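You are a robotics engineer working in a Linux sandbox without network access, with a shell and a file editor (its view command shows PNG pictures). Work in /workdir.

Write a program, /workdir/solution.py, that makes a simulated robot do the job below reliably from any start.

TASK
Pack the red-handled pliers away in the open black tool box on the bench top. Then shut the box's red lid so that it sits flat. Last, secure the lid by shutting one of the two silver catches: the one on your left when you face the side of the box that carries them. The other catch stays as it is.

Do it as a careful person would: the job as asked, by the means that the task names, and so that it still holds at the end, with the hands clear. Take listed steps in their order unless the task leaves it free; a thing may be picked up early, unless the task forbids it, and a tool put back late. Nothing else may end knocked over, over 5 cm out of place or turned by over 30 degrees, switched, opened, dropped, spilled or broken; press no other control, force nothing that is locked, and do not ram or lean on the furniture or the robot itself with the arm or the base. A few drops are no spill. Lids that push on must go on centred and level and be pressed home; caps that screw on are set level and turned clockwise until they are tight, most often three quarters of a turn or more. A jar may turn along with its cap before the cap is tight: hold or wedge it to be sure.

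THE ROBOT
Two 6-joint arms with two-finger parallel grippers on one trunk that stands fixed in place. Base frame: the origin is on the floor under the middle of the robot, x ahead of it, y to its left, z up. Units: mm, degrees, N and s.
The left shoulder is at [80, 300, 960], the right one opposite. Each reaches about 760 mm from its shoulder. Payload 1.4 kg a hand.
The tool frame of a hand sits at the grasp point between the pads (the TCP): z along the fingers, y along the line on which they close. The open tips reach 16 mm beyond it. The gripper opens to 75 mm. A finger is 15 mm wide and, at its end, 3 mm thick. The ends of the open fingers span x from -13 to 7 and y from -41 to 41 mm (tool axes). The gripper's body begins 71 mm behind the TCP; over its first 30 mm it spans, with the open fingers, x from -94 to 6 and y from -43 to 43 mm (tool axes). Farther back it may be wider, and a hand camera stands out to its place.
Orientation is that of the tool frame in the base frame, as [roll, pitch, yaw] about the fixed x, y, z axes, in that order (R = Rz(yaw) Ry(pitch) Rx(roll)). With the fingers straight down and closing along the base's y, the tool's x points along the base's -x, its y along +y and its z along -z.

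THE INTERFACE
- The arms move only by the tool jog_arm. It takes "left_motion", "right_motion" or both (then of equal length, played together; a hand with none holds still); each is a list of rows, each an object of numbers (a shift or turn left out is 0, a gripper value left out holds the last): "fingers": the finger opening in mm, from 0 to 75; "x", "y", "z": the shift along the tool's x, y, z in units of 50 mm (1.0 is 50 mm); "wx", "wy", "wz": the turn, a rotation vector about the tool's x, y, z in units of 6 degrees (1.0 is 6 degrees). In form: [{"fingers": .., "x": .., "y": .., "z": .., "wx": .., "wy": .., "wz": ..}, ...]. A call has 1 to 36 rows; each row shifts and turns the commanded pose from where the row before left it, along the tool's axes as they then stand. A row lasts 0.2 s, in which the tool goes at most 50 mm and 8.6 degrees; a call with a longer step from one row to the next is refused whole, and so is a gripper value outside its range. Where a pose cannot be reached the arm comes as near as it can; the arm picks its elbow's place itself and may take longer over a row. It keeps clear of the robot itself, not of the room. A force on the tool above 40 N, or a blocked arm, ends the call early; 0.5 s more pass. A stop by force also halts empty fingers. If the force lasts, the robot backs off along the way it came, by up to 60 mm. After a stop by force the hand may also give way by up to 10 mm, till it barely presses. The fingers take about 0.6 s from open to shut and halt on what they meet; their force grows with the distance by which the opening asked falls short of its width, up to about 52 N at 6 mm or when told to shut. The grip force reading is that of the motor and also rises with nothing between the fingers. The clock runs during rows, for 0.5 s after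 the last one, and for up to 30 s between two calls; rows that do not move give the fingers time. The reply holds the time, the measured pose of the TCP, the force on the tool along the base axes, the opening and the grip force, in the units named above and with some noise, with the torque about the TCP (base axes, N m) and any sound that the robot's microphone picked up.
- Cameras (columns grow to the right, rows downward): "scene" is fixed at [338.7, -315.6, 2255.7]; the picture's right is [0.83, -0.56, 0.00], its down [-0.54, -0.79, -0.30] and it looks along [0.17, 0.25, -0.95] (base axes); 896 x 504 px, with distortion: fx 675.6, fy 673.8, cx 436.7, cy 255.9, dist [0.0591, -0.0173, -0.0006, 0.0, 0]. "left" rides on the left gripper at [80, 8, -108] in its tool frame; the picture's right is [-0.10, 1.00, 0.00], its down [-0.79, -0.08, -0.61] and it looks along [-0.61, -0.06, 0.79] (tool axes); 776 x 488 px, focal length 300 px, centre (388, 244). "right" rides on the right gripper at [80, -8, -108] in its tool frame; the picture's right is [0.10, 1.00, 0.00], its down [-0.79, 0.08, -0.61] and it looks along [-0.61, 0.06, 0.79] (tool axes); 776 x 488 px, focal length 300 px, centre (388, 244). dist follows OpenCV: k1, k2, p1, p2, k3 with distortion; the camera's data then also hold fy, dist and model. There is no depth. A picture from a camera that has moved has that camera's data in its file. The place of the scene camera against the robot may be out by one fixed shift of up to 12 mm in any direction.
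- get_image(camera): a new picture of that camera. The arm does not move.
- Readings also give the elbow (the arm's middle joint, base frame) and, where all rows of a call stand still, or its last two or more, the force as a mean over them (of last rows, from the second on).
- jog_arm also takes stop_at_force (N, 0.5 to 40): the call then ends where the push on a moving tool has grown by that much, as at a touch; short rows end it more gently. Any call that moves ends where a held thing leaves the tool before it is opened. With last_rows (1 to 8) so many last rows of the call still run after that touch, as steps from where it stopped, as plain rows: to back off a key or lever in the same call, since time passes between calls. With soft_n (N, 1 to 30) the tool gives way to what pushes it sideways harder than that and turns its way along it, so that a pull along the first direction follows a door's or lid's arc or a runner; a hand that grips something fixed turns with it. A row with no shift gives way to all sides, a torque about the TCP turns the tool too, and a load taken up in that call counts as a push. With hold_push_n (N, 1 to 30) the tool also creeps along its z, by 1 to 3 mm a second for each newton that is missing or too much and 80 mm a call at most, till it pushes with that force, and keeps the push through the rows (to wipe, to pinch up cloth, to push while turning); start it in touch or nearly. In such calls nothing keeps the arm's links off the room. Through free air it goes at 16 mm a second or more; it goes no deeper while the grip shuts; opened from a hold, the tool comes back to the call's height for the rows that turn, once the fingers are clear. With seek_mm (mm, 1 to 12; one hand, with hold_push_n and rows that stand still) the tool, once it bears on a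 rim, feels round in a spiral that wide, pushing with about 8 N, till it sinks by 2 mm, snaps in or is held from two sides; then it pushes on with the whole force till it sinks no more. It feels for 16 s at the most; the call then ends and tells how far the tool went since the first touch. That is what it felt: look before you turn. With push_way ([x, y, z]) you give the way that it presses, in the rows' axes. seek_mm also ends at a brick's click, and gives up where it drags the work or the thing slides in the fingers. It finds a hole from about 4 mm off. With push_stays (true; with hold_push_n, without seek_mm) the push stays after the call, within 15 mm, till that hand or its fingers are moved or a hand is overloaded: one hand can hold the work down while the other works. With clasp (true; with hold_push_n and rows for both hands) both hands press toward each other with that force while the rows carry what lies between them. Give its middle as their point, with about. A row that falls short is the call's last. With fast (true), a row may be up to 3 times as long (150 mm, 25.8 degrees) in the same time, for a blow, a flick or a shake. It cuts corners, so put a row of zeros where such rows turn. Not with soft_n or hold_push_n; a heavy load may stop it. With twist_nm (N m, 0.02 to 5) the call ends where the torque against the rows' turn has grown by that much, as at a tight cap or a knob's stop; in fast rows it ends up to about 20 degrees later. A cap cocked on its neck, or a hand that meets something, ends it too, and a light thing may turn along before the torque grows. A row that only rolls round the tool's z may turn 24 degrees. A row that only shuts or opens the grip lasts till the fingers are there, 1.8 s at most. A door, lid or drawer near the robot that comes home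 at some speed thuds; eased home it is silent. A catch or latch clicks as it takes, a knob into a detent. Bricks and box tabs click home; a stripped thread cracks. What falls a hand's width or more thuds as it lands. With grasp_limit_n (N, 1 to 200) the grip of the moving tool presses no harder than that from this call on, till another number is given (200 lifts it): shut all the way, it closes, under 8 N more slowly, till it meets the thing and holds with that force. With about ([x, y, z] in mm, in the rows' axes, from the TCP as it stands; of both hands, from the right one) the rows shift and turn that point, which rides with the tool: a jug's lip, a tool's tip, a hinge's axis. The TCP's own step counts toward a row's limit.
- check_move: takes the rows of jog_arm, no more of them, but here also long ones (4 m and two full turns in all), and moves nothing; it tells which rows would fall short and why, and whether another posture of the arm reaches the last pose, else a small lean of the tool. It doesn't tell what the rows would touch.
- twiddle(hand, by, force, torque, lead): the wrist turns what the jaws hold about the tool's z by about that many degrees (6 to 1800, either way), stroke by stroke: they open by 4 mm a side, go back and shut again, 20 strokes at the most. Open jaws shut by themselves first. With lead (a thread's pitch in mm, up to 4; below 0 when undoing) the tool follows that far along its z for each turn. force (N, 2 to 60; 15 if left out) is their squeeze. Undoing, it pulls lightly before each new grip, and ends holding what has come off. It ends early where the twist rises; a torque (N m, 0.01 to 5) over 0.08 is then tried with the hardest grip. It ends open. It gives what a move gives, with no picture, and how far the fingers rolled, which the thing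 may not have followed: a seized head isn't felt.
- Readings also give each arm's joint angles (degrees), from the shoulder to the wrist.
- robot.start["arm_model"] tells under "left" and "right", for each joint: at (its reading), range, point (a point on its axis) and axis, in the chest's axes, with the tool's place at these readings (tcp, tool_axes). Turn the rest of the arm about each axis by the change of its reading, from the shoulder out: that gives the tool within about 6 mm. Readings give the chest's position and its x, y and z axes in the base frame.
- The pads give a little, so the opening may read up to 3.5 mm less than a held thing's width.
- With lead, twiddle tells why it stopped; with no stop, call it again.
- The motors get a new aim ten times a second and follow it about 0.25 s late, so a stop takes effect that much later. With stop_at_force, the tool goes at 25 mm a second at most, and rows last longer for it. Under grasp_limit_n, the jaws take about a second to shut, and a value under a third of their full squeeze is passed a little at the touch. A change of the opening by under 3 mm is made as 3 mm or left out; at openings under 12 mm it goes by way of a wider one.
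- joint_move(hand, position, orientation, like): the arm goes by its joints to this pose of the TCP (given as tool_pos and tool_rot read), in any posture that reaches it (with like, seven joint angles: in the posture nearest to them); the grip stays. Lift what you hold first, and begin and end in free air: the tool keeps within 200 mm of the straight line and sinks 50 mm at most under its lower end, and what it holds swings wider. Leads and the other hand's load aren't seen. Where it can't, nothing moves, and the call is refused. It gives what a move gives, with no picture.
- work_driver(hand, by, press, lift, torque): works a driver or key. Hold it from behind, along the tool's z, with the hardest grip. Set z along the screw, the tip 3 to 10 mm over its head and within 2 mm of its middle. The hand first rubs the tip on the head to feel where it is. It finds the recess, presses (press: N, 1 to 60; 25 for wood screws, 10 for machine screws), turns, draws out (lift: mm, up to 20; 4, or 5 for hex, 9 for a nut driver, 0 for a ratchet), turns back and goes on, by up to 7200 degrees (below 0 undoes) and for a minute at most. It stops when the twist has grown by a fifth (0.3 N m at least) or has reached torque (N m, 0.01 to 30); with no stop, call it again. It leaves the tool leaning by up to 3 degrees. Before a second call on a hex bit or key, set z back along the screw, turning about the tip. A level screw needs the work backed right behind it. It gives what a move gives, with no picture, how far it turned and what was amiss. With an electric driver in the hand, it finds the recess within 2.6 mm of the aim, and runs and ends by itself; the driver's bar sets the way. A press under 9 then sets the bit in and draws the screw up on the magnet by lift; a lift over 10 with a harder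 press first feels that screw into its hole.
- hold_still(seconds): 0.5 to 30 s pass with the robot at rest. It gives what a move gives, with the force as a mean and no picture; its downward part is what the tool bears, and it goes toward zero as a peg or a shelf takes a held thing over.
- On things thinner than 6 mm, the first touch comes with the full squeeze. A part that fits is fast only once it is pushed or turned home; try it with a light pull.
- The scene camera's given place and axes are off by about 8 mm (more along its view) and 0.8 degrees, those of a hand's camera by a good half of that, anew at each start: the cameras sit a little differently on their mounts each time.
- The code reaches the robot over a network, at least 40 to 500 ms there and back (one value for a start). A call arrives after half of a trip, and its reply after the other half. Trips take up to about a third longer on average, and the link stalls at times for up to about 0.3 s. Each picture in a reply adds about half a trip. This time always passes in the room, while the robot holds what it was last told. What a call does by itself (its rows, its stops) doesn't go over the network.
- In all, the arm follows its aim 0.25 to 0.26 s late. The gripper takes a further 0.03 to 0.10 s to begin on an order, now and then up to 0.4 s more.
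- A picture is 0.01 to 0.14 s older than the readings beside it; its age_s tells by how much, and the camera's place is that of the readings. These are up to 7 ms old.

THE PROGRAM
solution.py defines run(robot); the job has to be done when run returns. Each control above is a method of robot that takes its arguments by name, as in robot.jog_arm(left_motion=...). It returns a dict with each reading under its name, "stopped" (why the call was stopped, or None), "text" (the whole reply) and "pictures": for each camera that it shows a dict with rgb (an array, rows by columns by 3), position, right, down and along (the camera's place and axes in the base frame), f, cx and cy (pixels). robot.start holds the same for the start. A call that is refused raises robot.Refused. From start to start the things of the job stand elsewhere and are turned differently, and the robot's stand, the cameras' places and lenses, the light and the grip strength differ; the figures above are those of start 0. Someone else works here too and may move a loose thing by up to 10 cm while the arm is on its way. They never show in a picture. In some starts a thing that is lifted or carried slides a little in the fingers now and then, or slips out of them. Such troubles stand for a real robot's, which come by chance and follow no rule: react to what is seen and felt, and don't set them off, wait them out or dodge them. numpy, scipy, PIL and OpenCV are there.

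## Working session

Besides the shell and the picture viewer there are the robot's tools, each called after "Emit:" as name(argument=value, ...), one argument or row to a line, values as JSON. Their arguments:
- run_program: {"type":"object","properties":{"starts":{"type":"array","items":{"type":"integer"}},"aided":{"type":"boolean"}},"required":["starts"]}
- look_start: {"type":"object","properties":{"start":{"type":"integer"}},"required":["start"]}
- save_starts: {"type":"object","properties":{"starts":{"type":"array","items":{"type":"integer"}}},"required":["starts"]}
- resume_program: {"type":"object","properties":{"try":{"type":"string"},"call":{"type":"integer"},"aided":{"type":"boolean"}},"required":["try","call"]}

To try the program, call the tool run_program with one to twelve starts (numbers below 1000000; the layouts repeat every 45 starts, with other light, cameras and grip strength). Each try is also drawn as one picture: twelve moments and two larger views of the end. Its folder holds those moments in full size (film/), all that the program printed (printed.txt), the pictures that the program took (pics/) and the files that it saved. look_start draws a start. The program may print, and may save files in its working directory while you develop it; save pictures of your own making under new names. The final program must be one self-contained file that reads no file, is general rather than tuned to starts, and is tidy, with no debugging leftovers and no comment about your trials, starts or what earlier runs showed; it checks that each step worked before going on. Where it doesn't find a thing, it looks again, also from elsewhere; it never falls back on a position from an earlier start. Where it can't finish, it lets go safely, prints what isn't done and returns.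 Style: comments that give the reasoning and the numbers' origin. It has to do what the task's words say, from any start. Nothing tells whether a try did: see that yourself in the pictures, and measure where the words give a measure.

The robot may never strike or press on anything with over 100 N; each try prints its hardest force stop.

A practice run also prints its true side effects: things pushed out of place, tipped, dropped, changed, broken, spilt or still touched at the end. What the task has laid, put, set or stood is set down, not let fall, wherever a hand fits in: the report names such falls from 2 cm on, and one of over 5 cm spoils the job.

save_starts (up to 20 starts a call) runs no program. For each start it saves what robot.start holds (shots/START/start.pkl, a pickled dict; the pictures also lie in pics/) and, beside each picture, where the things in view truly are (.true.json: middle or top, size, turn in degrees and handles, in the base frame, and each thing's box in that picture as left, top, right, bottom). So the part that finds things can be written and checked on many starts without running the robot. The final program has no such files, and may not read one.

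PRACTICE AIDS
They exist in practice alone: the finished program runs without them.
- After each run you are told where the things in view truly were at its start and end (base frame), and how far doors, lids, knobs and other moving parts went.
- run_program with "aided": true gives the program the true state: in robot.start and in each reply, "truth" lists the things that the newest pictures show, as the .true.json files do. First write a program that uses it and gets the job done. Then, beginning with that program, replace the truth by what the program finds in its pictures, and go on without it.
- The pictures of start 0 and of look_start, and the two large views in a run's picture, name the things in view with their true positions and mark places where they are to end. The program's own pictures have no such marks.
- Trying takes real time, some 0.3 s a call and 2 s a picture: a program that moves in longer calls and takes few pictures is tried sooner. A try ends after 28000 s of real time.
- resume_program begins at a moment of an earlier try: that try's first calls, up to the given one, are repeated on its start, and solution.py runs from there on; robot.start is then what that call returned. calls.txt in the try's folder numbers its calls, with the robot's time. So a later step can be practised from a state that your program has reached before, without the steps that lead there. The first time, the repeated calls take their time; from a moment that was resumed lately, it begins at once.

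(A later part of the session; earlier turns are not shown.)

```bash
cd /workdir && sed -n 980,1440p solution.py
```

```text
def pointing(place, heading, tilt, roll=0.0):
    """A tool pose whose fingers lean from straight down toward a heading."""
    attitude = turn('z', heading) @ turn('y', -np.asarray(tilt)) @ DOWN @ turn('z', roll)
    return shift(*np.moveaxis(place, -1, 0)) @ attitude


def resting(hand):
    """Drawn back from the bench, out of the other arm's way and the scene camera's."""
    return pointing(np.array([270, 340.0 * SIDE[hand], 1010]), 10 * SIDE[hand], 10)


class Mover(Sight):
    """Plans and drives collision-free moves."""

    def obstacles(self, hand):
        """All that a hand passes at a distance: flat things on the bench count as a 20 mm layer."""
        other = OTHER[hand]
        return (bench_block(20) + room_blocks(self.box) + self.box_blocks() + self.arm(other).blocks(self.angles(other))
                + ([(self.tool(other) @ self.load[other], (-88, -28, -8), (88, 28, 8))] if self.holds(other) else []))

    def balls(self, hand, q):
        return self.arm(hand).balls(q, self.opening(hand), self.load[hand])

    def over_bench(self, hand, q):
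        """How far in from the bench's edge the carried pliers are, so that a slip would not take them to the floor."""
        return (self.arm(hand).tool(q) @ self.load[hand])[..., 0, 3] - BENCH_EDGE if self.holds(hand) else np.inf

    def over_box(self, hand, q):
        """How far the carried pliers would be from the box, should they swing down in the fingers."""
        if not self.holds(hand):
            return np.inf
        tool = self.arm(hand).tool(q)
        (centres, radii), grip = pliers_balls(tool @ self.load[hand]), tool[..., None, :3, 3]
        ways = [unit(unit(centres - grip) - (0, 0, down)) for down in (0.6, 1.5, 9)]
        reach = length(centres - grip)[..., None]
        return least(*[clearance((grip + reach * way, radii), solid_box(self.box)) for way in ways])

    def route(self, hand, goal, blocks):
        """A path of joint angles: straight, or bent as little as keeps 35 mm clear (less near its ends)."""
        start, t = self.angles(hand), np.linspace(0, 1, 21)[:, None]

        def path(bends):
            aside = (1 - t) * bends[..., None, :6] + t * bends[..., None, 6:]
            return start + t * (goal - start) + 3 * t * (1 - t) * aside

        def rooms(bends):
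            q = path(bends)
            return np.stack(np.broadcast_arrays(least(clearance(self.balls(hand, q), blocks), 35 + joint_room(q)),
                                                20 + self.over_bench(hand, q) / 3, 25 + self.over_box(hand, q)), -1)

        def score(bends):       # the arm's own clearance counts most
            return np.minimum((rooms(bends) - wanted).min(-2), 0) @ (1, 0.7, 0.3) - 0.06 * length(bends)

        bends = np.zeros(12)
        straight = rooms(bends)
        wanted = least(35, straight[0] - 2 + 120 * t, straight[-1] - 2 + 120 * t[::-1])
        if (straight < wanted).any():
            reach = np.tile([50, 70, 70, 70, 50, 50], 2)
            bends, _ = maximise(score, -reach, reach, 120, 12)
            if (rooms(bends) < np.minimum(wanted - 2, 15))[:, :2].any():
                raise Trouble('the %s arm has no clear way' % hand)
        return path(bends)

    def travel(self, hand, tool, pace=35):
        """Through free air to a pose. A slip in either hand stops the robot, but is no reason not to go on."""
        for _ in range(3):
            if self.astray[hand]:
                self.fix_aim(hand)
            self.bias[hand] = np.zeros(6)
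            path = self.route(hand, self.arm(hand).joints(tool), self.obstacles(hand))
            self.follow(hand, path[1:], pace)
            if self.distance(hand, tool) < 25:
                return
            if self.reading['stopped'] and not self.stopped_by_slip():
                break
            self.lose_aim(hand)
        raise Trouble('the %s arm was stopped on its way' % hand)

    def parked(self, hand):
        return self.distance(hand, resting(hand)) < 40

    def park(self, hand):
        if not self.parked(hand) and not self.holds(hand):
            self.travel(hand, resting(hand))

    def lift_off(self, hand):
        """Ease a push, then draw the fingers back along themselves."""
        clear = self.tool(hand) @ shift(z=-50)
        for _ in range(3):      # the robot stops once if it takes the lid for a held thing that slips
            if self.follow(hand, [self.angles(hand)], 12) and self.line(hand, clear):
                break

    def face(self, hand, target, eye, roll=0.0):
        """Bring the hand's camera as near to eye as is safe, so that a point shows above the fingers in its picture."""
        arm, blocks = self.arm(hand), self.obstacles(hand)

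        def score(q):
            camera = arm.tool(q) @ self.mount[hand]
            sight = unit(carry(inverse(camera), [target])[..., 0, :])
            room = clearance(self.balls(hand, q), blocks)
            return (4 * np.minimum(room - 50, 0) - length(camera[..., :3, 3] - eye)
                    - 400 * length(sight - unit(np.array([0, -0.36, 1]))) - 0.5 * np.abs(q[..., 5] - roll))

        q, _ = maximise(score, (-60, -30, 35, -70, 25, -100), (75, 90, 150, 75, 155, 100), 150)
        self.travel(hand, arm.tool(q))

    def view_from(self, hand, target, eye, roll=0.0):
        self.face(hand, target, eye, roll)
        return self.look(hand)

    def find_box(self):
        self.look('scene')
        for hand in SIDE:       # a wrist may start right beside the open lid, so it draws back more than it rises
            self.line(hand, shift(x=-70, z=40) @ self.tool(hand), 25)
        for _ in range(3):
            if self.look('scene').has_box:
                return
            for hand in SIDE:
                self.line(hand, resting(hand), 25)
                if self.look(hand).has_box:
                    return
        raise Trouble('the tool box was not found')

    def survey(self):
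        """Look the scene over afresh, with both arms out of the picture."""
        for hand in SIDE:
            self.park(hand)
        self.belief = self.belief.loosen(BOX, (8, 8, 2))
        return self.look('scene')

    def calibrate(self, hand):
        """Views of the box from several sides, with the wrist turned differently, give the arm's errors."""
        self.grip(hand, OPEN)
        middle, side = carry(self.box, [(-40, 40, 110)])[0], SIDE[hand]
        eyes = [(340, 260 * side, 1200), (400, middle[1] + 80 * side, 1260), (480, middle[1] + 400 * side, 1180)]
        before, views = self.belief, []
        for round_ in range(3):
            views += [self.view_from(hand, middle, np.add(eye, (-40 * round_, 0, 40 * round_)), roll * (-1) ** round_)
                      for eye, roll in zip(eyes, (0, 40, -40))]
            # Go through them again, the clearest first, so that no doubtful one misleads the rest.
            self.belief = before
            mounted, left = self.learn_mount(hand, views), list(views)
            while left:
                tries = [self.match_box(view, self.belief) + (view,) for view in left]
                match, belief, view = max(tries, key=lambda t: t[0].found * t[0].share ** 3)
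                if match.found < 40 or match.share < 0.6:
                    break
                self.belief = belief
                left.remove(view)
            if len(views) - len(left) >= 3 and (mounted or round_ == 2):
                return
        raise Trouble("the %s hand's camera does not find the tool box" % hand)


# ---------------------------------------------------------------- picking up the pliers

# Where the pads meet the pliers: the right hand takes them with its tips on the bench, the left one in free air.
PAD = {'right': shift(-2, 0, 9), 'left': shift(-2, 0, -1)}
BEARING = np.array([0, 0, -2.5])    # N; it takes the soft arm some 20 mm farther down, if nothing is there
HANDLES, JAWS = -32.0, 49.0         # where the pliers' sides run parallel, as near to their centre of mass as may be
ENOUGH_ROOM = 12.0          # twice the error with which a hand is placed
# A grasp is (x, heading, tilt, lean): the fingers close across the pliers at x, and slant along them by tilt.
# Between these places the pliers taper and slip out. A sideways lean gains reach, but lifts one fingertip.
GRASPS = np.array([(x, heading, tilt, lean) for x, most in ((HANDLES - 14, 4), (HANDLES + 6, 4), (JAWS, 10))
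                   for heading in (0, 180) for tilt in (0, 12, 24, 32, 38, 43) for lean in (0, -most, most)], float)


def grasp(x, heading, tilt, lean=0.0, hand='right'):
    """The tool in the pliers' frame."""
    return shift(x) @ turn('x', lean) @ turn('z', heading) @ turn('y', -tilt) @ DOWN @ inverse(PAD[hand])


def grasp_opening(x, spread):
    return np.minimum(pliers_width(x, spread) + 26, OPEN)


def hover(tool):
    """The fingertips some 25 mm above anything flat, and a little drawn back, which saves reach."""
    return shift(z=26) @ tool @ shift(z=-16)


def touch_down(arms, hand, tool):
    """From just above, until the fingertips or their load bear lightly on what is under them."""
    arms.line(hand, tool, 8)
    arms.follow(hand, [arms.angles(hand)], 8, BEARING - PLIERS_WEIGHT * arms.holds(hand))


def rate_grasps(arms, pliers, spread, cost):
    """The room that each of GRASPS leaves, and its merit. One with a high cost is only a last resort."""
    x, _, tilt, lean = GRASPS.T
    tool, spread = pliers[..., None, :, :] @ grasp(*GRASPS.T), np.asarray(spread)[..., None]
    arm, opening, blocks = arms.arm('right'), grasp_opening(x, spread), room_blocks(arms.box) + arms.box_blocks()
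    rooms = [2.5 * (opening - pliers_width(x, spread)) - 25]
    for pose in (tool, hover(tool)):
        q, room = arm.reach(pose)
        balls = arm.balls(q, OPEN)
        rooms += [room, clearance(balls, blocks), 8 + clearance(balls, bench_block(14), BEYOND_FINGERS)]
    tips = least(*[arms.free_room((tool @ shift(0, side * (opening / 2 + 2), 9))[..., :3, 3]) for side in (-1, 1)])
    room = least(*rooms, 3 + np.maximum(tips, 0), np.maximum(30 - 3 * cost, 4))
    return room, np.minimum(room, 24) - 0.5 * cost - 0.08 * np.abs(tilt - 38) - 0.4 * np.abs(lean)


def still_there(arms):
    """A last close look. It refines the pliers' place; False if someone has moved them."""
    before = pliers_balls(arms.pliers, arms.spread)[0]
    found = arms.find_pliers(arms.look('right'))
    return found and length(pliers_balls(arms.pliers, arms.spread)[0] - before).max() < 22


def pick_up(arms, plan):
    arms.grip('right', grasp_opening(plan[0], arms.spread))
    arms.travel('right', hover(arms.pliers @ grasp(*plan)))
    if not still_there(arms):
        return False
    tool = arms.pliers @ grasp(*plan)
    arms.place('right', hover(tool), 2.5)
    touch_down(arms, 'right', tool)
    if abs(arms.grip('right', 0) - pliers_width(plan[0])) < 6:
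        arms.load['right'], arms.spread = inverse(grasp(*plan[:3])), 0.0
    else:
        arms.grip('right', grasp_opening(plan[0], arms.spread))
    arms.line('right', hover(tool))
    return arms.holds('right')


# ---------------------------------------------------------------- drawing the pliers within reach
# Far off, the hand can only close crosswise to the arm. Pliers that lie otherwise, or are hemmed in,
# are first swung round with the shut fingertips. A push on a handle from outside also shuts them.

# A swing is (the side of the pliers, x, 1 from outside or -1 from between the handles, the push's skew, mm).
SWINGS = np.array([(side, x, face, skew, mm) for side in (-1, 1) for x in (-77, -64, -44, -22, 8, 36, 60, 76)
                   for face in (1, -1) if face > 0 or x < -30 for skew in (0, -25, 25) for mm in (20, 40, 65, 95)])
# A posture is (veer from the arm's bearing, tilt, roll).
POSTURES = np.array([(veer, tilt, roll) for veer in (0, -25, 18, 35) for tilt in (0, 25, 40, 48, 53, 57)
                     for roll in (0, -45, 45, -65, 65, -90, 90)], float)


def swung(pliers, swing, share):
    """The pliers after this share of a push. A thing that slides on a table turns about the point
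    r^2 / d beyond its centre of mass, where d is the push's lever and r its support's radius."""
    side, x, face, skew, distance = np.moveaxis(swing, -1, 0)
    way = shift(PLIERS_CENTRE) @ turn('z', skew - 90 * side * face)
    along, lever = np.moveaxis((inverse(way) @ shift(x, side * pliers_width(x) / 2))[..., :2, 3], -1, 0)
    centre, radius = way @ shift(y=-52 ** 2 / lever), np.hypot(along, lever + 52 ** 2 / lever) * np.sign(lever)
    return pliers @ centre @ turn('z', -np.degrees(share * distance / radius)) @ inverse(centre)


def hook(pliers, spread, swing, posture, share):
    """The tool at this share of a swing; at 0 it is still clear of the pliers, whose handles are 14 mm thick."""
    (side, x, face, _, _), (veer, tilt, roll) = np.moveaxis(swing, -1, 0), np.moveaxis(posture, -1, 0)
    start, now = pliers @ shift(x), swung(pliers, swing, share)
    heading = Arm('right').bearing(start[..., :3, 3]) + veer
    # Fingers that slant across the pliers meet them before their tips do.
    fingers = pointing(np.zeros(3), heading, tilt)[..., :3, 2]
    slant = np.maximum(side * face * (fingers * now[..., :3, 1]).sum(-1) / -fingers[..., 2], 0)
    touched = pliers_width(x, spread * ((face < 0) | (share == 0))) / 2 - 14 * (face < 0)
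    aside = touched + face * (4 + 10 * slant if share else 13 + 6 * slant)
    tip = now @ shift(x, side * np.maximum(aside, -3), TIP_RADIUS - PLIERS_HEIGHT)
    return pointing(tip[..., :3, 3], heading, tilt, roll) @ inverse(TIP)


def plan_swing(arms, cost, merit_now):
    """The swing that leaves the best grasp and shoves the pliers against nothing. None if none helps."""
    arm, blocks = arms.arm('right'), room_blocks(arms.box) + arms.box_blocks()
    # A fifth more of the stroke has to be in reach: an arm that pushes outward at full stretch may vault over its tips.
    tools = [hook(arms.pliers, arms.spread, SWINGS[:, None], POSTURES, share) for share in (0, 0.5, 1, 1.2)]
    angles, reaches = arm.reach(np.stack([hover(tools[0])] + tools))
    room = reaches.min(0)
    for q in angles[:-1]:
        left = room >= 4
        balls = arm.balls(q[left], 0)
        room[left] = least(room[left], clearance(balls, blocks), 8 + clearance(balls, bench_block(16), BEYOND_FINGERS))
    landing = arms.free_room((tools[0] @ TIP)[..., :3, 3])
    ease = 4 * np.minimum(room - 16, 0) + 3 * np.minimum(landing - 12, 0) - np.abs(POSTURES) @ (0.03, 0.05, 0.01)

    poses = np.stack([swung(arms.pliers, SWINGS, share) for share in np.linspace(0, 1, 7)])
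    centres, radii = pliers_balls(poses)
    intrusion = np.maximum(0, -least((arms.free_room(centres) - radii - 3).min(-1), poses[..., 0, 3] - BENCH_EDGE - 45,
                                     clearance((centres, radii), solid_box(arms.box)) - 12))
    _, x, face, skew, distance = SWINGS.T
    merit = rate_grasps(arms, poses[-1], arms.spread * (x > 0), cost)[1].max(-1)
    gain = merit - 6 * np.sqrt(np.maximum(ENOUGH_ROOM - merit, 0)) - 0.8 * np.minimum(merit, 0)
    # A push may slide off if it is skew or near an end. One from between the handles opens them, so another follows.
    effort = 0.04 * distance + 0.4 * np.abs(skew) + 12 * (np.abs(x) > 70) + 25 * (face < 0)
    value = (gain - 3 * (intrusion.max(0) - intrusion[0]) - effort)[:, None] + ease
    value[(room < 4) | (merit < merit_now + 3)[:, None]] = -np.inf
    swing, posture = np.unravel_index(value.argmax(), value.shape)
    return (SWINGS[swing], POSTURES[posture]) if np.isfinite(value.max()) else None


def nudge(arms, plan):
    def tool(share):
        return hook(arms.pliers, arms.spread, *plan, share)

    arms.grip('right', 0)
    arms.travel('right', hover(tool(0)))
    arms.settle('right', hover(tool(0)), 3)
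    touch_down(arms, 'right', tool(0))
    level = shift(z=(arms.tool('right') - tool(0))[2, 3].clip(-6, 6))
    stroke = np.stack([level @ tool(share) for share in np.linspace(0.1, 1, 10)])
    drag = 1.8 * unit((stroke[-1] - stroke[0])[:3, 3])      # N; the friction would keep the soft arm 15 mm behind
    arms.follow('right', arms.arm('right').joints(stroke), 8, drag + BEARING)
    arms.follow('right', [arms.angles('right')], 8)
    arms.line('right', hover(arms.tool('right')))
    after = swung(arms.pliers, plan[0], 1)
    yaw = np.degrees(np.arctan2(after[1, 0], after[0, 0]))
    arms.belief = arms.belief.reset(PLIERS, (*after[:2, 3], yaw), (15, 15, 10))


# ---------------------------------------------------------------- laying the pliers down

def box_floor(arms):
    return arms.box @ shift(z=BOX_FLOOR)


def laying_blocks(arms):
    """The walls count as thick: as they are, they would fit between the balls that stand for the hand."""
    return room_blocks(arms.box) + arms.box_blocks(50)


def laying_room(arms, reach, balls, spot):
    """The room of an arm whose fingers alone may come down to the level of a spot."""
    # A hand that spans the box from front to back jams as it opens. Its tilt and the round corners take up 12 mm.
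    play = sum(clearance(balls, [wall]) for wall in body_blocks(arms.box)[2:]) - 12
    return least(reach + 2, clearance(balls, laying_blocks(arms)), 2 * (play - 6),
                 12 + clearance(balls, bench_block(spot[2, 3] - BENCH), BEYOND_FINGERS))


def plan_lay(arms, hand, load, spot):
    """Joint angles at which this hand has the pliers lying near a spot, and the room that they leave."""
    arm, level = arms.arm(hand), spot[2, 3]
    opening = grasp_opening(inverse(load)[0, 3], 0) - 8

    def lowered(plan):
        x, y, veer, tilt, roll = np.moveaxis(plan, -1, 0)
        place = (spot @ shift(x, y))[..., :3, 3]
        tool = pointing(place, arm.bearing(place) + veer, tilt, roll)
        tips = carry(tool, [(0, side * (opening / 2 - 7), 11) for side in (-1, 1)]), TIP_RADIUS
        lowest = least(*[(centres[..., 2] - radii).min(-1) for centres, radii in (pliers_balls(tool @ load), tips)])
        return shift(z=level - lowest) @ tool

    def rate(plan):
        tool = lowered(plan)
        q, reach = arm.reach(tool)
        room = np.minimum(laying_room(arms, reach, arm.balls(q, opening, load), spot), 24)
        # One end may touch first. Their middle then has this far to sink; 20 mm would count as a fall.
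        sink = (tool @ load @ shift(PLIERS_CENTRE))[..., 2, 3] - level - PLIERS_HEIGHT
        return room - 0.2 * sink - 2 * np.maximum(sink - 16, 0)

    plan, room = maximise(rate, (-70, -50, -35, 30, -60), (30, 50, 35, 62, 60), 250, 12)
    return arm.joints(lowered(plan)), room


def turned(hand, load, rotation):
    """The pliers' pose in the tool's frame, after they have turned so between the pads."""
    return PAD[hand] @ rotation @ inverse(PAD[hand]) @ load


def see_swing(arms, hand):
    """Whether the pliers have swung round in the fingers, and if so their new pose there, from that hand's own camera.

    It sees them end-on as long as they sit as they were taken, but broadside when they hang."""
    view, load = arms.picture(hand, [hand]), arms.load[hand]
    camera = arms.camera(hand, arms.belief.x)

    def match(angle):
        def place(d):       # the pads leave them free to turn and to slide lengthwise, and little else
            rotation = turn('x', 4 * d[..., 4]) @ turn('z', 4 * d[..., 5]) @ turn('y', angle + 9 * d[..., 0])
            slide = shift(14 * d[..., 1], 1.5 * d[..., 2], 3 * d[..., 3])
            return inverse(camera) @ turned(hand, load, rotation) @ slide

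        return Match(view, pliers_outline, place, lambda d, points: points, 6, 3, [])

    best = max((match(side * angle) for angle in range(20, 121, 20) for side in (-1, 1)), key=lambda m: m.quality)
    seen = camera @ best.place(best.d)
    if best.quality < 4 + 2 * match(0).quality or length(difference(load, seen)) < 10:     # mm and degrees together
        return False
    arms.load[hand] = seen
    return True


def plan_landing(arms, hand, spot):
    """A path of joint angles from the pliers' first touch until they lie near a spot, and the room that it leaves.

    Pliers that hang are stood on their low end, and the hand then goes round that end till they lie flat."""
    arm, load = arms.arm(hand), arms.load[hand]
    bottom, room = plan_lay(arms, hand, load, spot)
    plans, shares = [(bottom[None], room)], np.linspace(1, 0.15, 6)
    end = shift(80 * np.sign(PLIERS_CENTRE - inverse(load)[0, 3]))
    x, _, z = (load @ end - load)[:3, 3]
    slant = np.degrees(np.arctan2(z, -x)) % 360     # 45 with that end ahead of the hand, 220 with it under the camera
    for swing in (slant - 45, slant - 220) if 55 < slant < 200 and room < ENOUGH_ROOM else ():
        flat = turned(hand, load, turn('y', -swing))
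        bottom, room = plan_lay(arms, hand, flat, spot)
        last, loads = arm.tool(bottom) @ flat, turned(hand, flat, turn('y', swing * shares))
        rest = np.r_[(last @ end)[:2, 3], spot[2, 3] + PLIERS_HEIGHT]

        def arc(plan):          # the hand may pitch meanwhile, and the end may skid out by so many mm
            tools = arm.tool(bottom) @ turn('y', plan[..., :1] * shares)
            place = rest - (plan[..., 1:] * shares)[..., None] * unit((last @ end - last)[:3, 3])
            return shift(*np.moveaxis(place - (tools @ loads @ end)[..., :3, 3], -1, 0)) @ tools

        def rate(plan):
            q, reach = arm.reach(arc(plan))
            rooms = laying_room(arms, reach, arm.balls(q, arms.opening(hand), loads), spot)
            steep = np.sign(swing) * (swing + plan[:, 0])
            return least(rooms.min(-1), room, 16, 2 * steep, 2 * (88 - steep)) - steep * (0.12 + 0.0005 * plan[:, 1])

        plan, merit = maximise(rate, (-50, 0), (50, 80), 60)
        plans.append((np.vstack([arm.joints(arc(plan)), bottom]), merit))
    return max(plans, key=lambda plan: plan[1])


def plan_descent(arms, hand, bottom):
    """A path of joint angles from high above the box's rim down toward the angles bottom."""
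    blocks, t = laying_blocks(arms), np.linspace(1, 0.06, 11)[:, None]
    wanted = np.minimum(clearance(arms.balls(hand, bottom), blocks) - 2 + 25 * t[:, 0], 28)

    def score(top):
        q = bottom + t * (top[:, None] - bottom)
        balls = arms.balls(hand, q)
        rising = clearance(balls, bench_block(BOX_FLOOR)) + 5 - 110 * t[:, 0]
        on_the_way = least(clearance(balls, blocks) - wanted, rising, arms.over_bench(hand, q) - 25).min(-1)
        above = least(clearance(arms.balls(hand, top), solid_box(arms.box)) - 30,
                      joint_room(top) - 25, 2 * (top[:, 2] - 32))
        step = difference(arms.arm(hand).tool(bottom), arms.arm(hand).tool(top))
        effort = 0.03 * length(step[:, :3]) + 0.15 * length(step[:, 3:])
        return least(on_the_way, above, 0) + 0.2 * np.minimum(arms.over_box(hand, top) - 10, 0) - effort

    top, _ = maximise(score, bottom - (15, 60, 15, 60, 25, 25), bottom + (15, 0, 50, 30, 25, 25), 150, 12)
    return bottom + t * (top - bottom)


def lay_down(arms, hand, spot):
    """Set the pliers down near a spot, unless a look shows that this has to be planned anew.

    False if the hand was held up on its way down and does not see why."""
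    landing = plan_landing(arms, hand, spot)[0]
    descent = plan_descent(arms, hand, landing[0])
    box, tools = arms.box, arms.arm(hand).tool(np.vstack([descent, landing]))
    arms.travel(hand, tools[0], 25)
    if not arms.holds(hand) or see_swing(arms, hand) or not arms.box_stayed(hand):
        return True
    tools = arms.box @ inverse(box) @ tools
    path, opening = arms.arm(hand).joints(tools), min(arms.opening(hand) + 18, OPEN)
    arms.place(hand, tools[0], 4)
    for stage in np.array_split(np.arange(1, len(path) - 1), len(path) // 2 - 1):
        if stage[0] == len(descent):        # hanging pliers now stand on one end, and have to turn between the pads
            arms.grip(hand, 0, 15)
        arms.follow(hand, path[stage], 12)
        if not arms.holds(hand) or arms.distance(hand, tools[stage[-1]]) > 45:      # something bears it with 5 N
            break
    if arms.holds(hand) and arms.distance(hand, tools[-1]) < 70:
        touch_down(arms, hand, tools[-1])
        # In a slack grip the pliers turn and sink till they lie flat, however they have slid on the way.
        arms.grip(hand, 0, 2)
        arms.line(hand, tools[-1], 8, BEARING / 2 - PLIERS_WEIGHT)
        if arms.distance(hand, tools[-1]) < 25:
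            arms.load[hand] = None
            if arms.grip(hand, opening) < opening - 2:      # braced between the walls, it would carry the box off
                arms.grip(hand, arms.opening(hand) - 4, 2)
```

```bash
cd /workdir && sed -n 1440,1884p solution.py
```

```text
                arms.grip(hand, arms.opening(hand) - 4, 2)
    if arms.holds(hand):
        arms.grip(hand, 0)
    for _ in range(3):      # out by the way it came in; after a stop, on from where it has got to
        reached = min(length(path - arms.angles(hand)).argmin(), len(path) - 2)
        if arms.follow(hand, path[reached::-1], 12):
            break
    return not arms.holds(hand) or see_swing(arms, hand)


def put_back(arms, hand):
    """To start over or to give up: onto the bench in front of the catches, which both arms reach."""
    for _ in range(4):
        lay_down(arms, hand, shift(620, arms.box[1, 3] - 270, BENCH))
        if not arms.holds(hand):
            return
    raise Trouble('the hand does not get down far enough to let go')


# ---------------------------------------------------------------- from hand to hand
# The pliers lie within the right arm's reach only, but often only the left arm reaches the box's floor.

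def plan_handover(arms, load):
    """For pliers that sit so in the right hand: the room that a hand-over leaves, there and in the box;
    the right tool's pose; the face of the pliers that the left hand comes from, and its grasp."""
    left, right, held = arms.arm('left'), arms.arm('right'), inverse(load)
    blocks, plans = bench_block(20) + room_blocks(arms.box) + arms.box_blocks() + solid_box(arms.box), []
    for face in (0, 180):       # the hands meet in a V on the same face, or side by side on opposite faces
        heading = face + 180 * (held[0, 0] < 2 * held[0, 2])
        taking = grasp(JAWS + 6 if held[0, 3] < 0 else HANDLES, heading, 40, hand='left')   # its pads span more of them

        def score(q):
            giver = right.tool(q)
            taker, rooms = giver @ load @ turn('x', face) @ taking, [(giver @ load)[:, 0, 3] - BENCH_EDGE - 25]
            for giver_back, taker_back in ((0, 70), (0, 0), (60, 0)):
                right_q, right_room = right.reach(giver @ shift(z=-giver_back))
                left_q, left_room = left.reach(taker @ shift(z=-taker_back))
                balls = right.balls(right_q, OPEN, load if taker_back else None), left.balls(left_q, OPEN)
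                rooms += [gap(*balls), least(right_room, left_room, *[clearance(arm, blocks) for arm in balls]) - 10]
            # Best is low over the bare bench, 80 mm beyond the catches: what falls there can be picked up again.
            nearest = pliers_balls(inverse(arms.box) @ giver @ load)[0][..., 1].max(-1)
            return least(*rooms, 30) - 0.02 * (giver[:, 2, 3] - 1050) - 0.06 * np.maximum(nearest + 258, 0)

        q, room = maximise(score, (-60, -10, 30, -80, 10, -110), (10, 80, 140, 80, 170, 110), 120, 12)
        in_box = plan_lay(arms, 'left', inverse(taking), box_floor(arms))[1]
        plans.append((min(room - 4, in_box), right.tool(q), face, taking))
    return max(plans, key=lambda plan: plan[0] - plan[2] / 90)


def see_load(arms, *slacks):
    """The left camera measures how the pliers sit in the right hand, allowing for a slide by any of these slacks."""
    view, q, load = arms.picture('left', ['left']), arms.read_angles('right'), arms.load['right']
    tries = [arms.match_pliers(view, arms.belief, lambda x: tool_pose('right', q, x) @ load, slack, 0.0)
             for slack in slacks]
    match, belief = first_of_the_best(tries)
    if match.found < 40 or match.share < 0.5:       # the fingers hide part of them
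        return False
    arms.belief = belief
    arms.load['right'] = inverse(arms.tool('right')) @ view.pose_for(belief.x) @ match.place(match.d)
    return True


def hand_over(arms, giver, face, taking):
    """Pass the pliers to the left hand, which first has a look square at that face of them."""
    def pliers():
        return arms.tool('right') @ arms.load['right'] @ turn('x', face)

    arms.grip('left', OPEN)
    arms.travel('right', giver, 25)
    for eye in ((taking[0, 3], 0, 220), (1.6 * taking[0, 3], 0, 240), (taking[0, 3], 0, 200)):
        if arms.holds('right'):
            arms.face('left', *carry(pliers(), [(0, 0, 0), eye]))
        if not arms.holds('right') or see_swing(arms, 'right'):
            arms.park('left')
            return
        if not see_load(arms, (3, 4), (8, 6), (14, 6)):
            continue
        if arms.arm('left').reach(pliers() @ taking)[1] < -5:
            break
        arms.travel('left', pliers() @ taking @ shift(z=-70))
        if not arms.holds('right'):
            return
        see_load(arms, (3, 4))      # seen from the posture of the grasp, the left arm's own error drops out
        tool = pliers() @ taking
        arms.place('left', tool @ shift(z=-35), 3)
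        arms.line('left', tool, 8)
        if abs(arms.grip('left', 0) - pliers_width(taking[0, 3])) < 6:
            arms.load = {'left': inverse(taking), 'right': None}
            for hand in SIDE:       # the weight passes from one soft arm to the other
                arms.follow(hand, [arms.angles(hand)], 8)
            arms.grip('right', OPEN)
            arms.line('right', arms.tool('right') @ shift(z=-60))
            arms.park('right')
            return
        arms.grip('left', OPEN)
        arms.line('left', tool @ shift(z=-70))
    arms.park('left')
    put_back(arms, 'right')     # they sit badly in that hand, so it takes them afresh


# ---------------------------------------------------------------- packing the pliers

def see_on_bench(arms):
    """Find the pliers with the right camera: where they were, where the scene camera has them, or anywhere in reach."""
    def look_at(place):
        eye = (shift(*place) @ turn('z', Arm('right').bearing(place)) @ shift(-130, 0, 240))[:3, 3]
        return arms.find_pliers(arms.view_from('right', place, eye))

    arms.park('left')
    if arms.pliers_known and look_at(arms.pliers[:3, 3]):
        return True
    if arms.find_pliers(arms.survey()) and look_at(arms.pliers[:3, 3]):
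        return True
    return any(look_at(np.array([660, y, BENCH])) and look_at(arms.pliers[:3, 3]) for y in (-500, -300, -100))


def see_in_box(arms, hand):
    for eye in ((-200, -20, 360), (-120, -60, 400)):
        if arms.find_pliers(arms.view_from(hand, *carry(arms.box, [(-20, 0, 0), eye])), inside=True):
            return True
    return arms.find_pliers(arms.survey(), inside=True)


def rate_lays(arms):
    """How much room each of GRASPS would leave in the box, whichever hand then lays the pliers there."""
    rooms, plenty = np.zeros(len(GRASPS)), ENOUGH_ROOM + 4
    for x, heading in np.unique(GRASPS[:, :2], axis=0):
        by_left = plan_handover(arms, inverse(grasp(x, heading, 38)))[0]
        for tilt in np.unique(GRASPS[:, 2]):
            load = inverse(grasp(x, heading, tilt))
            by_right = by_left if by_left > plenty else plan_lay(arms, 'right', load, box_floor(arms))[1]
            rooms[(GRASPS[:, :3] == (x, heading, tilt)).all(1)] = min(max(by_left, by_right), plenty)
    return rooms


def take_pliers(arms, cost):
    """Get the pliers into the right hand, by a grasp of low cost. False if they are nowhere on the bench."""
    failures = np.zeros(len(GRASPS))
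    for _ in range(12):
        if not see_on_bench(arms):
            return False
        room, merit = rate_grasps(arms, arms.pliers, arms.spread, cost + 2.5 * failures)
        swing = plan_swing(arms, cost, merit.max()) if room.max() < ENOUGH_ROOM else None
        if swing:
            nudge(arms, swing)
            failures[:] = 0
        elif room.max() < 3:
            raise Trouble('the pliers lie where the hand cannot get at them')
        elif pick_up(arms, GRASPS[merit.argmax()]):
            return True
        else:
            failures += (GRASPS[:, :2] == GRASPS[merit.argmax(), :2]).all(1)
    raise Trouble('the hand gets no hold on the pliers')


def pack_pliers(arms):
    rooms = rate_lays(arms)
    # Where no fresh grasp would do clearly better, the hand may brush a wall: 10 mm is 2 N to the soft arm.
    needed = np.clip(rooms.max() - 6, -10, 0)
    for _ in range(12):
        if not any(map(arms.holds, SIDE)) and not take_pliers(arms, rooms.max() - rooms):
            if see_in_box(arms, 'right'):       # they may have slipped out right over it
                return
            raise Trouble('the pliers were not found')
        hand = next(filter(arms.holds, SIDE))
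        room, left_room = plan_landing(arms, hand, box_floor(arms))[1], -np.inf
        if hand == 'right' and room < ENOUGH_ROOM:
            left_room, *handover = plan_handover(arms, arms.load[hand])
        if left_room > max(room + 2, needed):
            hand_over(arms, *handover)
        elif room < needed or not lay_down(arms, hand, box_floor(arms)):
            put_back(arms, hand)
        elif not arms.holds(hand) and see_in_box(arms, hand):
            return
    raise Trouble('the pliers did not get into the box')


# ---------------------------------------------------------------- the lid

LID_DEPTH, RAMP = LID_TOP - RIM, 23.0       # on a steeper ramp the lid slides off by itself


def lid_grip(box, plan, angle, back=0.0, ramp=0.0, opening=LID_DEPTH):
    """The tool astride the lid's near end: one pad on its top, one under its rim, the tips 19 mm in.

    The carry bar would be out of reach when the box is turned to the right."""
    y, first, last = np.moveaxis(plan, -1, 0)
    swing = last + (first - last) * angle / LID_OPEN
    return (box @ lid_frame(angle) @ shift(-199, y, RIM) @ turn('y', ramp) @ shift(3 - back, 0, opening / 2)
            @ turn('z', swing) @ turn('y', 90) @ turn('z', 90))


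def plan_lid(arm, box):
    others = bench_block(20) + room_blocks(box) + catch_block(box, LEFT_CATCH)

    def score(plan):
        rooms = []
        for angle, *rest in [(LID_OPEN, 55), (LID_OPEN,), (80,), (55,), (25,), (5, 0, RAMP, OPEN), (5, 45, RAMP, OPEN)]:
            q, room = arm.reach(lid_grip(box, plan, angle, *rest))
            balls = arm.balls(q, OPEN)
            rooms += [room, clearance(balls, others),
                      clearance(balls, lid_block(box, angle) + body_blocks(box), BEYOND_FINGERS)]
        return np.minimum(least(*rooms), 35) - 0.1 * np.abs(plan[:, 1:]).sum(1) - 0.05 * np.abs(plan[:, 0] + 50)

    return maximise(score, (-65, -40, -40), (-10, 40, 40), 150)[0]


def take_lid(arms):
    plan = plan_lid(arms.arm('left'), arms.box)
    arms.grip('left', OPEN)
    arms.travel('left', lid_grip(arms.box, plan, LID_OPEN, 55))
    if not arms.box_stayed('left'):
        raise Trouble('the box was moved')
    arms.place('left', lid_grip(arms.box, plan, LID_OPEN, 35))
    arms.line('left', lid_grip(arms.box, plan, LID_OPEN))
    if abs(arms.grip('left', 0, 10) - LID_DEPTH) > 9:
        raise Trouble('the hand got no hold on the lid')
    return plan


def lid_load(box, angle):
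    """The force that bears the lid at that grip, going by the arm's sag under it. It is in balance at 70 degrees."""
    return 3.2 * np.cos(np.radians(np.asarray(angle)[..., None] + 20)) * (box @ lid_frame(angle))[..., :3, 2]


def lower_lid(arms, plan):
    """Lead the lid down until the lower finger is just above the rim, and draw that finger out.

    A level pad grips so well that it would drag the box along. Pitched down, it is a ramp."""
    angles = np.linspace(LID_OPEN, 22, 17)
    path, loads = arms.arm('left').joints(lid_grip(arms.box, plan, angles)), lid_load(arms.box, angles)
    for _ in range(3):      # after a stop, on from where the hand has got to
        reached = length(path - arms.angles('left')).argmin()
        if arms.follow('left', path[reached:], 12, loads[reached:]) or arms.opening('left') < 10:
            break
    if arms.opening('left') < 10 or length(path - arms.angles('left')).argmin() < len(path) - 3:
        raise Trouble('the lid could not be led down')
    arms.grip('left', OPEN)
    for angle in (10, 13, 16):      # the lid's weight bends the fingers down by 2 or 3 degrees of these
        arms.line('left', lid_grip(arms.box, plan, angle, 0, RAMP, OPEN), 8, lid_load(arms.box, angle))
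        arms.settle('left', lid_grip(arms.box, plan, angle, 0, RAMP, OPEN), 4)
        arms.line('left', lid_grip(arms.box, plan, angle, 45, RAMP, OPEN), 8, lid_load(arms.box, angle))
        if arms.grip('left', 0, 10) < 10:       # the fingers meet: they are out
            arms.lid = 0
            return
        arms.grip('left', OPEN)
    raise Trouble('a finger does not come out from under the lid')


def see_lid(arms):
    """Find out whether the lid is shut, ajar or open, by which outline fits a close view of the box's near end."""
    arms.belief = arms.belief.loosen(BOX, (8, 8, 2))
    for eye in ((-420, 120, 330), (-380, 260, 300), (-400, 0, 400)):
        arms.view_from('left', *carry(arms.box, [(-130, 0, 120), eye]))
        if arms.fit_lid('left'):
            return arms.lid
    raise Trouble('the lid cannot be made out')


def shut_lid(arms):
    arms.park('right')
    if see_lid(arms) == LID_OPEN:
        lower_lid(arms, take_lid(arms))
        see_lid(arms)
    if arms.lid != 0:
        raise Trouble('the lid does not lie flat')
    arms.clicked = False        # only what is heard from now on can be the catch


# ---------------------------------------------------------------- the catch
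# The catch takes up to 40 N to click home, but the box slides under a few. So the left hand
# pushes back just as hard from behind, and a little downward, which adds to the bench's friction.

HOLD_WAY, SEAT_PUSH, SEAT_OPENING = np.array([0, -0.87, -0.5]), np.array([0, -2.0, -4.0]), 50.0
CATCH_TAB = 63.0        # from the pivot; the catch ends at 70
RUN_UP = 28.0           # the tab is bent outward, and a fingertip that rises any nearer would stick under it
MOST_PUSH = 34.0        # the robot stops at a reading of 40 N, and the joints' friction adds to that


def shut_box_blocks(box):
    return bench_block(20) + room_blocks(box) + body_blocks(box) + lid_block(box, 0)


def seat(box, plan):
    """The tool astride the lid's back edge, one fingertip on its top and one on its back, where neither can slip."""
    x, slant, lean = np.moveaxis(plan, -1, 0)
    half, angle = SEAT_OPENING / 2, np.radians(slant)
    between_tips = shift(x, HINGE[0] - half * np.cos(angle), LID_TOP - half * np.sin(angle))
    return box @ between_tips @ turn('x', -slant) @ turn('y', -lean) @ DOWN @ shift(z=-16)


def plan_hold(arm, box):
    """A stiff posture for the left hand, about opposite the catch."""
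    others, force = shut_box_blocks(box) + lid_fittings(box, 0), MOST_PUSH * box[:3, :3] @ HOLD_WAY

    def score(plan):
        rooms = []
        for back in (45, 0):
            q, room = arm.reach(seat(box, plan) @ shift(z=-back))
            balls = arm.balls(q, SEAT_OPENING)
            rooms += [room - 5, clearance(balls, others, BEYOND_FINGERS),
                      20 + 2 * clearance(balls, others, BEYOND_TIPS)]
        bend = arm.give(q, force)
        return least(*rooms, 15 + joint_room(q + bend), 20) - 0.5 * length(bend) - 0.1 * np.abs(plan[:, 0] - LEFT_CATCH)

    return maximise(score, (-170, 25, -20), (-100, 50, 65), 200)[0]


def hold_box(arms):
    plan = plan_hold(arms.arm('left'), arms.box)
    arms.grip('left', SEAT_OPENING)
    arms.travel('left', seat(arms.box, plan) @ shift(z=-45))
    if not arms.box_stayed('left'):
        raise Trouble('the box was moved')
    arms.place('left', seat(arms.box, plan) @ shift(z=-10), 3)
    arms.line('left', seat(arms.box, plan), 8, arms.box[:3, :3] @ SEAT_PUSH)
    if length(difference(seat(arms.box, plan), arms.tool('left'))[1:3]) > 15:
        raise Trouble('the lid is not felt where it would lie if it were flat')


def catch_touch(box, plan, angle, depth=0.0, radius=46.0):
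    """The tool with its shut fingertips on the catch's outer face, while that stands at this angle."""
    heading, tilt, roll, last_heading, last_tilt = np.moveaxis(plan, -1, 0)
    share = np.clip(angle / CATCH_OPEN, 0, 1)
    place = carry(catch_frame(LEFT_CATCH, angle), [(0, depth - 15 - TIP_RADIUS, radius)])[0]
    tip = pointing(place, last_heading + share * (heading - last_heading), last_tilt + share * (tilt - last_tilt), roll)
    return box @ tip @ inverse(TIP)


def plan_catch(arm, box, others):
    def score(plan):
        rooms = []
        for angle, depth, back in [(90, -20, 60), (90, -20, 0), (60, 0, 0), (30, 0, 0), (0, 0, 50), (0, 0, 0)]:
            q, room = arm.reach(catch_touch(box, plan, angle, depth) @ shift(z=-back))
            balls = arm.balls(q, 0)
            rooms += [room, 10 + clearance(balls, others),
                      10 + 2 * clearance(balls, catch_block(box, LEFT_CATCH, angle), BEYOND_TIPS)]
        # The run-up to the push needs a well bent elbow: near full stretch the fingertips sag by up to 20 mm.
        elbow = arm.joints(catch_touch(box, plan, 4, -16, CATCH_TAB))[:, 2]
        bend = arm.give(q, MOST_PUSH * box[:3, 1])
        square_on = catch_touch(box, plan, 0)[:, :3, 2] @ box[:3, 1]
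        sidelong = np.maximum(50 - plan[:, 0], 0)       # to come in along the box's side is only for want of reach
        room = least(*rooms, 15 + joint_room(q + bend), elbow - 13, 25)
        return room + 40 * square_on - length(bend) - 0.1 * sidelong

    # The camera can stand out to either side of the hand, and the cases lie too far apart for one search.
    tries = [maximise(score, (heading, 50, roll - 90, 20, 50), (heading + 50, 95, roll + 90, 100, 95), 120)
             for heading, roll in ((50, -90), (50, 90), (15, 90))]
    return max(tries, key=lambda found: found[1])[0]


def raise_catch(arms, plan):
    """From below, the right fingertips swing the catch up against its keeper. Its pivot's friction keeps it there."""
    arms.grip('right', 0)
    arms.travel('right', catch_touch(arms.box, plan, CATCH_OPEN, -20) @ shift(z=-60))
    arms.look('right')
    arms.line('right', catch_touch(arms.box, plan, CATCH_OPEN, -20))
    arc = np.stack([catch_touch(arms.box, plan, angle) for angle in np.linspace(CATCH_OPEN, 4, 13)])
    arms.follow('right', arms.arm('right').joints(arc), 8)
    arms.line('right', catch_touch(arms.box, plan, 4, -RUN_UP))


def press_catch(arms, plan):
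    """Push on the catch's free end, harder each time, until it clicks."""
    way, touch, aim = arms.box[:3, 1], catch_touch(arms.box, plan, 4, -3, CATCH_TAB), CATCH_TAB
    for _ in range(4):      # leverage counts, so a touch that comes out low or high is made again
        arms.line('right', catch_touch(arms.box, plan, 4, -RUN_UP, aim))
        arms.line('right', catch_touch(arms.box, plan, 4, -3, aim), 5, 1.5 * way)
        miss = (touch - arms.tool('right'))[2, 3]
        if abs(miss) < 2.5:
            break
        aim += 0.8 * miss
    arms.follow('right', [arms.angles('right')], 8, 5 * way)
    for push in (15, 21, MOST_PUSH, MOST_PUSH):
        if arms.clicked or arms.distance('right', touch) > 25:
            break
        if not arms.squeeze({'left': arms.box[:3, :3] @ (push * HOLD_WAY - SEAT_PUSH), 'right': (push - 5) * way}):
            if arms.clicked or not arms.stopped_by_slip():
                break
            # The robot took the lid for a held thing as a left fingertip lifted off it. Both hands have gone slack.
            arms.follow('left', [arms.angles('left')], 8, arms.box[:3, :3] @ SEAT_PUSH)
            arms.follow('right', [arms.angles('right')], 8, 5 * way)


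def shut_catch(arms):
    if not arms.clicked:
        hold_box(arms)
        others = shut_box_blocks(arms.box) + catch_block(arms.box, RIGHT_CATCH)
        plan = plan_catch(arms.arm('right'), arms.box, others + arms.arm('left').blocks(arms.angles('left')))
        raise_catch(arms, plan)
        press_catch(arms, plan)
    if not arms.clicked:
        raise Trouble('the catch did not click home')


# ---------------------------------------------------------------- the job

def get_ready(arms):
    arms.find_box()
    for hand in SIDE:
        arms.park(OTHER[hand])
        arms.calibrate(hand)


def stand_clear(arms):
    """Draw back from whatever the hands are at, the one that pushes first. A hand with the pliers keeps them."""
    for hand in ('right', 'left'):
        if not arms.parked(hand) and not arms.holds(hand):
            if arms.reading[hand + '_grip_force'] > 5 and arms.opening(hand) > 9:
                arms.grip(hand, OPEN)
            arms.lift_off(hand)
    for hand in ('right', 'left'):
        arms.park(hand)


def attempt(arms, step, *more):
    """Carry out a step; what went wrong, if anything."""
    try:
        step(arms, *more)
    except (Trouble, arms.robot.Refused) as trouble:
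        return str(trouble)


STEPS = [(get_ready, 'finding the tool box'), (pack_pliers, 'packing the pliers'),
         (shut_lid, 'shutting the lid'), (shut_catch, 'shutting the left catch')]


def run(robot):
    arms = Mover(robot)
    for i, (step, _) in enumerate(STEPS):
        for _ in range(4):      # each step takes up its work from whatever state it finds
            trouble = attempt(arms, step)
            if not trouble:
                break
            if arms.box_known:
                attempt(arms, stand_clear)
                attempt(arms, Mover.survey)
        else:
            print('Not done: %s; %s.' % (', '.join(name for _, name in STEPS[i:]), trouble))
            break
    for hand in filter(arms.holds, SIDE):
        if attempt(arms, put_back, hand) and arms.holds(hand):
            print('The %s hand still has the pliers, as it found no place to set them down.' % hand)
    if arms.box_known and attempt(arms, stand_clear):
        print('The hands are not drawn back.')
```

```bash
cd /workdir && cat build.sh ev.sh lg.sh; ls src dev | tr '\n' ' '
```

```text
#!/bin/bash
# ./build.sh -> final solution.py ; ./build.sh dev [script] [state.pkl] -> with dev hooks
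cd /workdir
cat src/*.py > solution.py
if [ "$1" = dev ]; then cat dev/hooks.py $2 >> solution.py; fi
if [ -n "$3" ]; then echo "_STATE='$(base64 -w0 $3)'" >> solution.py; fi
python3 -m py_compile solution.py && rm -rf __pycache__ && wc -l solution.py
#!/bin/bash
# ev.sh 037 : events of all starts of a run
for r in /workdir/runs/$1_*; do echo "== $(basename $r): $(grep -h "^==" $r/dbg.txt | awk '{printf "%s ", $2}' | sed -e 's/take_lid lower_lid/LID/g' -e 's/shut_catch hold_box raise_catch press_catch/CATCH/g')"; grep -h "TROUBLE\|STOP/TEXT" $r/dbg.txt | grep -v "None \['heard: \(thud\|click\)'\]" | sed -e 's/; the commanded pose is now the measured one//' -e 's/STOP.TEXT//' | cut -c1-${2:-170} | head -${3:-8}; grep -h " pliers " $r/dbg.txt | tail -1 | cut -c1-120; done
#!/bin/bash
# lg.sh run [width] : a whole log, compact
grep -v "KEPT\|settle 0x" /workdir/runs/$1/dbg.txt | sed -e 's/dq \[[^]]*\]//' -e 's/array//g' -e 's/np.float64//' -e 's/  */ /g' -e 's/, (\[[^]]*\]))/)/' -e 's/tcp-in-box //' -e 's/ x lid=105.0 catch=90.0//' -e 's/\.0\([],) ]\)/\1/g' -e 's/; the commanded pose is now the measured one//' | cut -c1-${2:-120}
dev: C.pkl V.pkl base.py coll.py dog.py e1.py e2.py e3.py explib.py fake.py fit.pkl hooks.py k0.py kin.py mont.py sim.py sub.py t1.py t10.py t100.py t101.py t11.py t110.py t12.py t13.py t14.py t15.py t16.py t17.py t18.py t19.py t2.py t20.py t21.py t22.py t23.py t24.py t25.py t26.py t27.py t28.py t29.py t3.py t30.py t31.py t32.py t33.py t34.py t35.py t36.py t37.py t38.py t4.py t40.py t41.py t42.py t43.py t44.py t45.py t46.py t47.py t48.py t49.py t5.py t50.py t51.py t52.py t53.py t54.py t6.py t60.py t61.py t62.py t63.py t7.py t70.py t71.py t72.py t73.py t74.py t75.py t76.py t77.py t78.py t79.py t8.py t80.py t81.py t82.py t9.py t90.py t91.py t92.py t93.py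 t94.py t95.py t96.py t97.py t98.py t99.py vis.py viz.py x1.py x10.py x11.py x12.py x13.py x14.py x15.py x2.py x20.py x3.py x4.py x5.py x6.py x60.py x61.py x7.py x70.py x71.py x8.py x9.py x90.py x91.py  src: 1_geom.py 2_vision.py 3_rig.py 4_sight.py 5_moves.py 6_pliers.py 7_lid.py 8_run.py 
```

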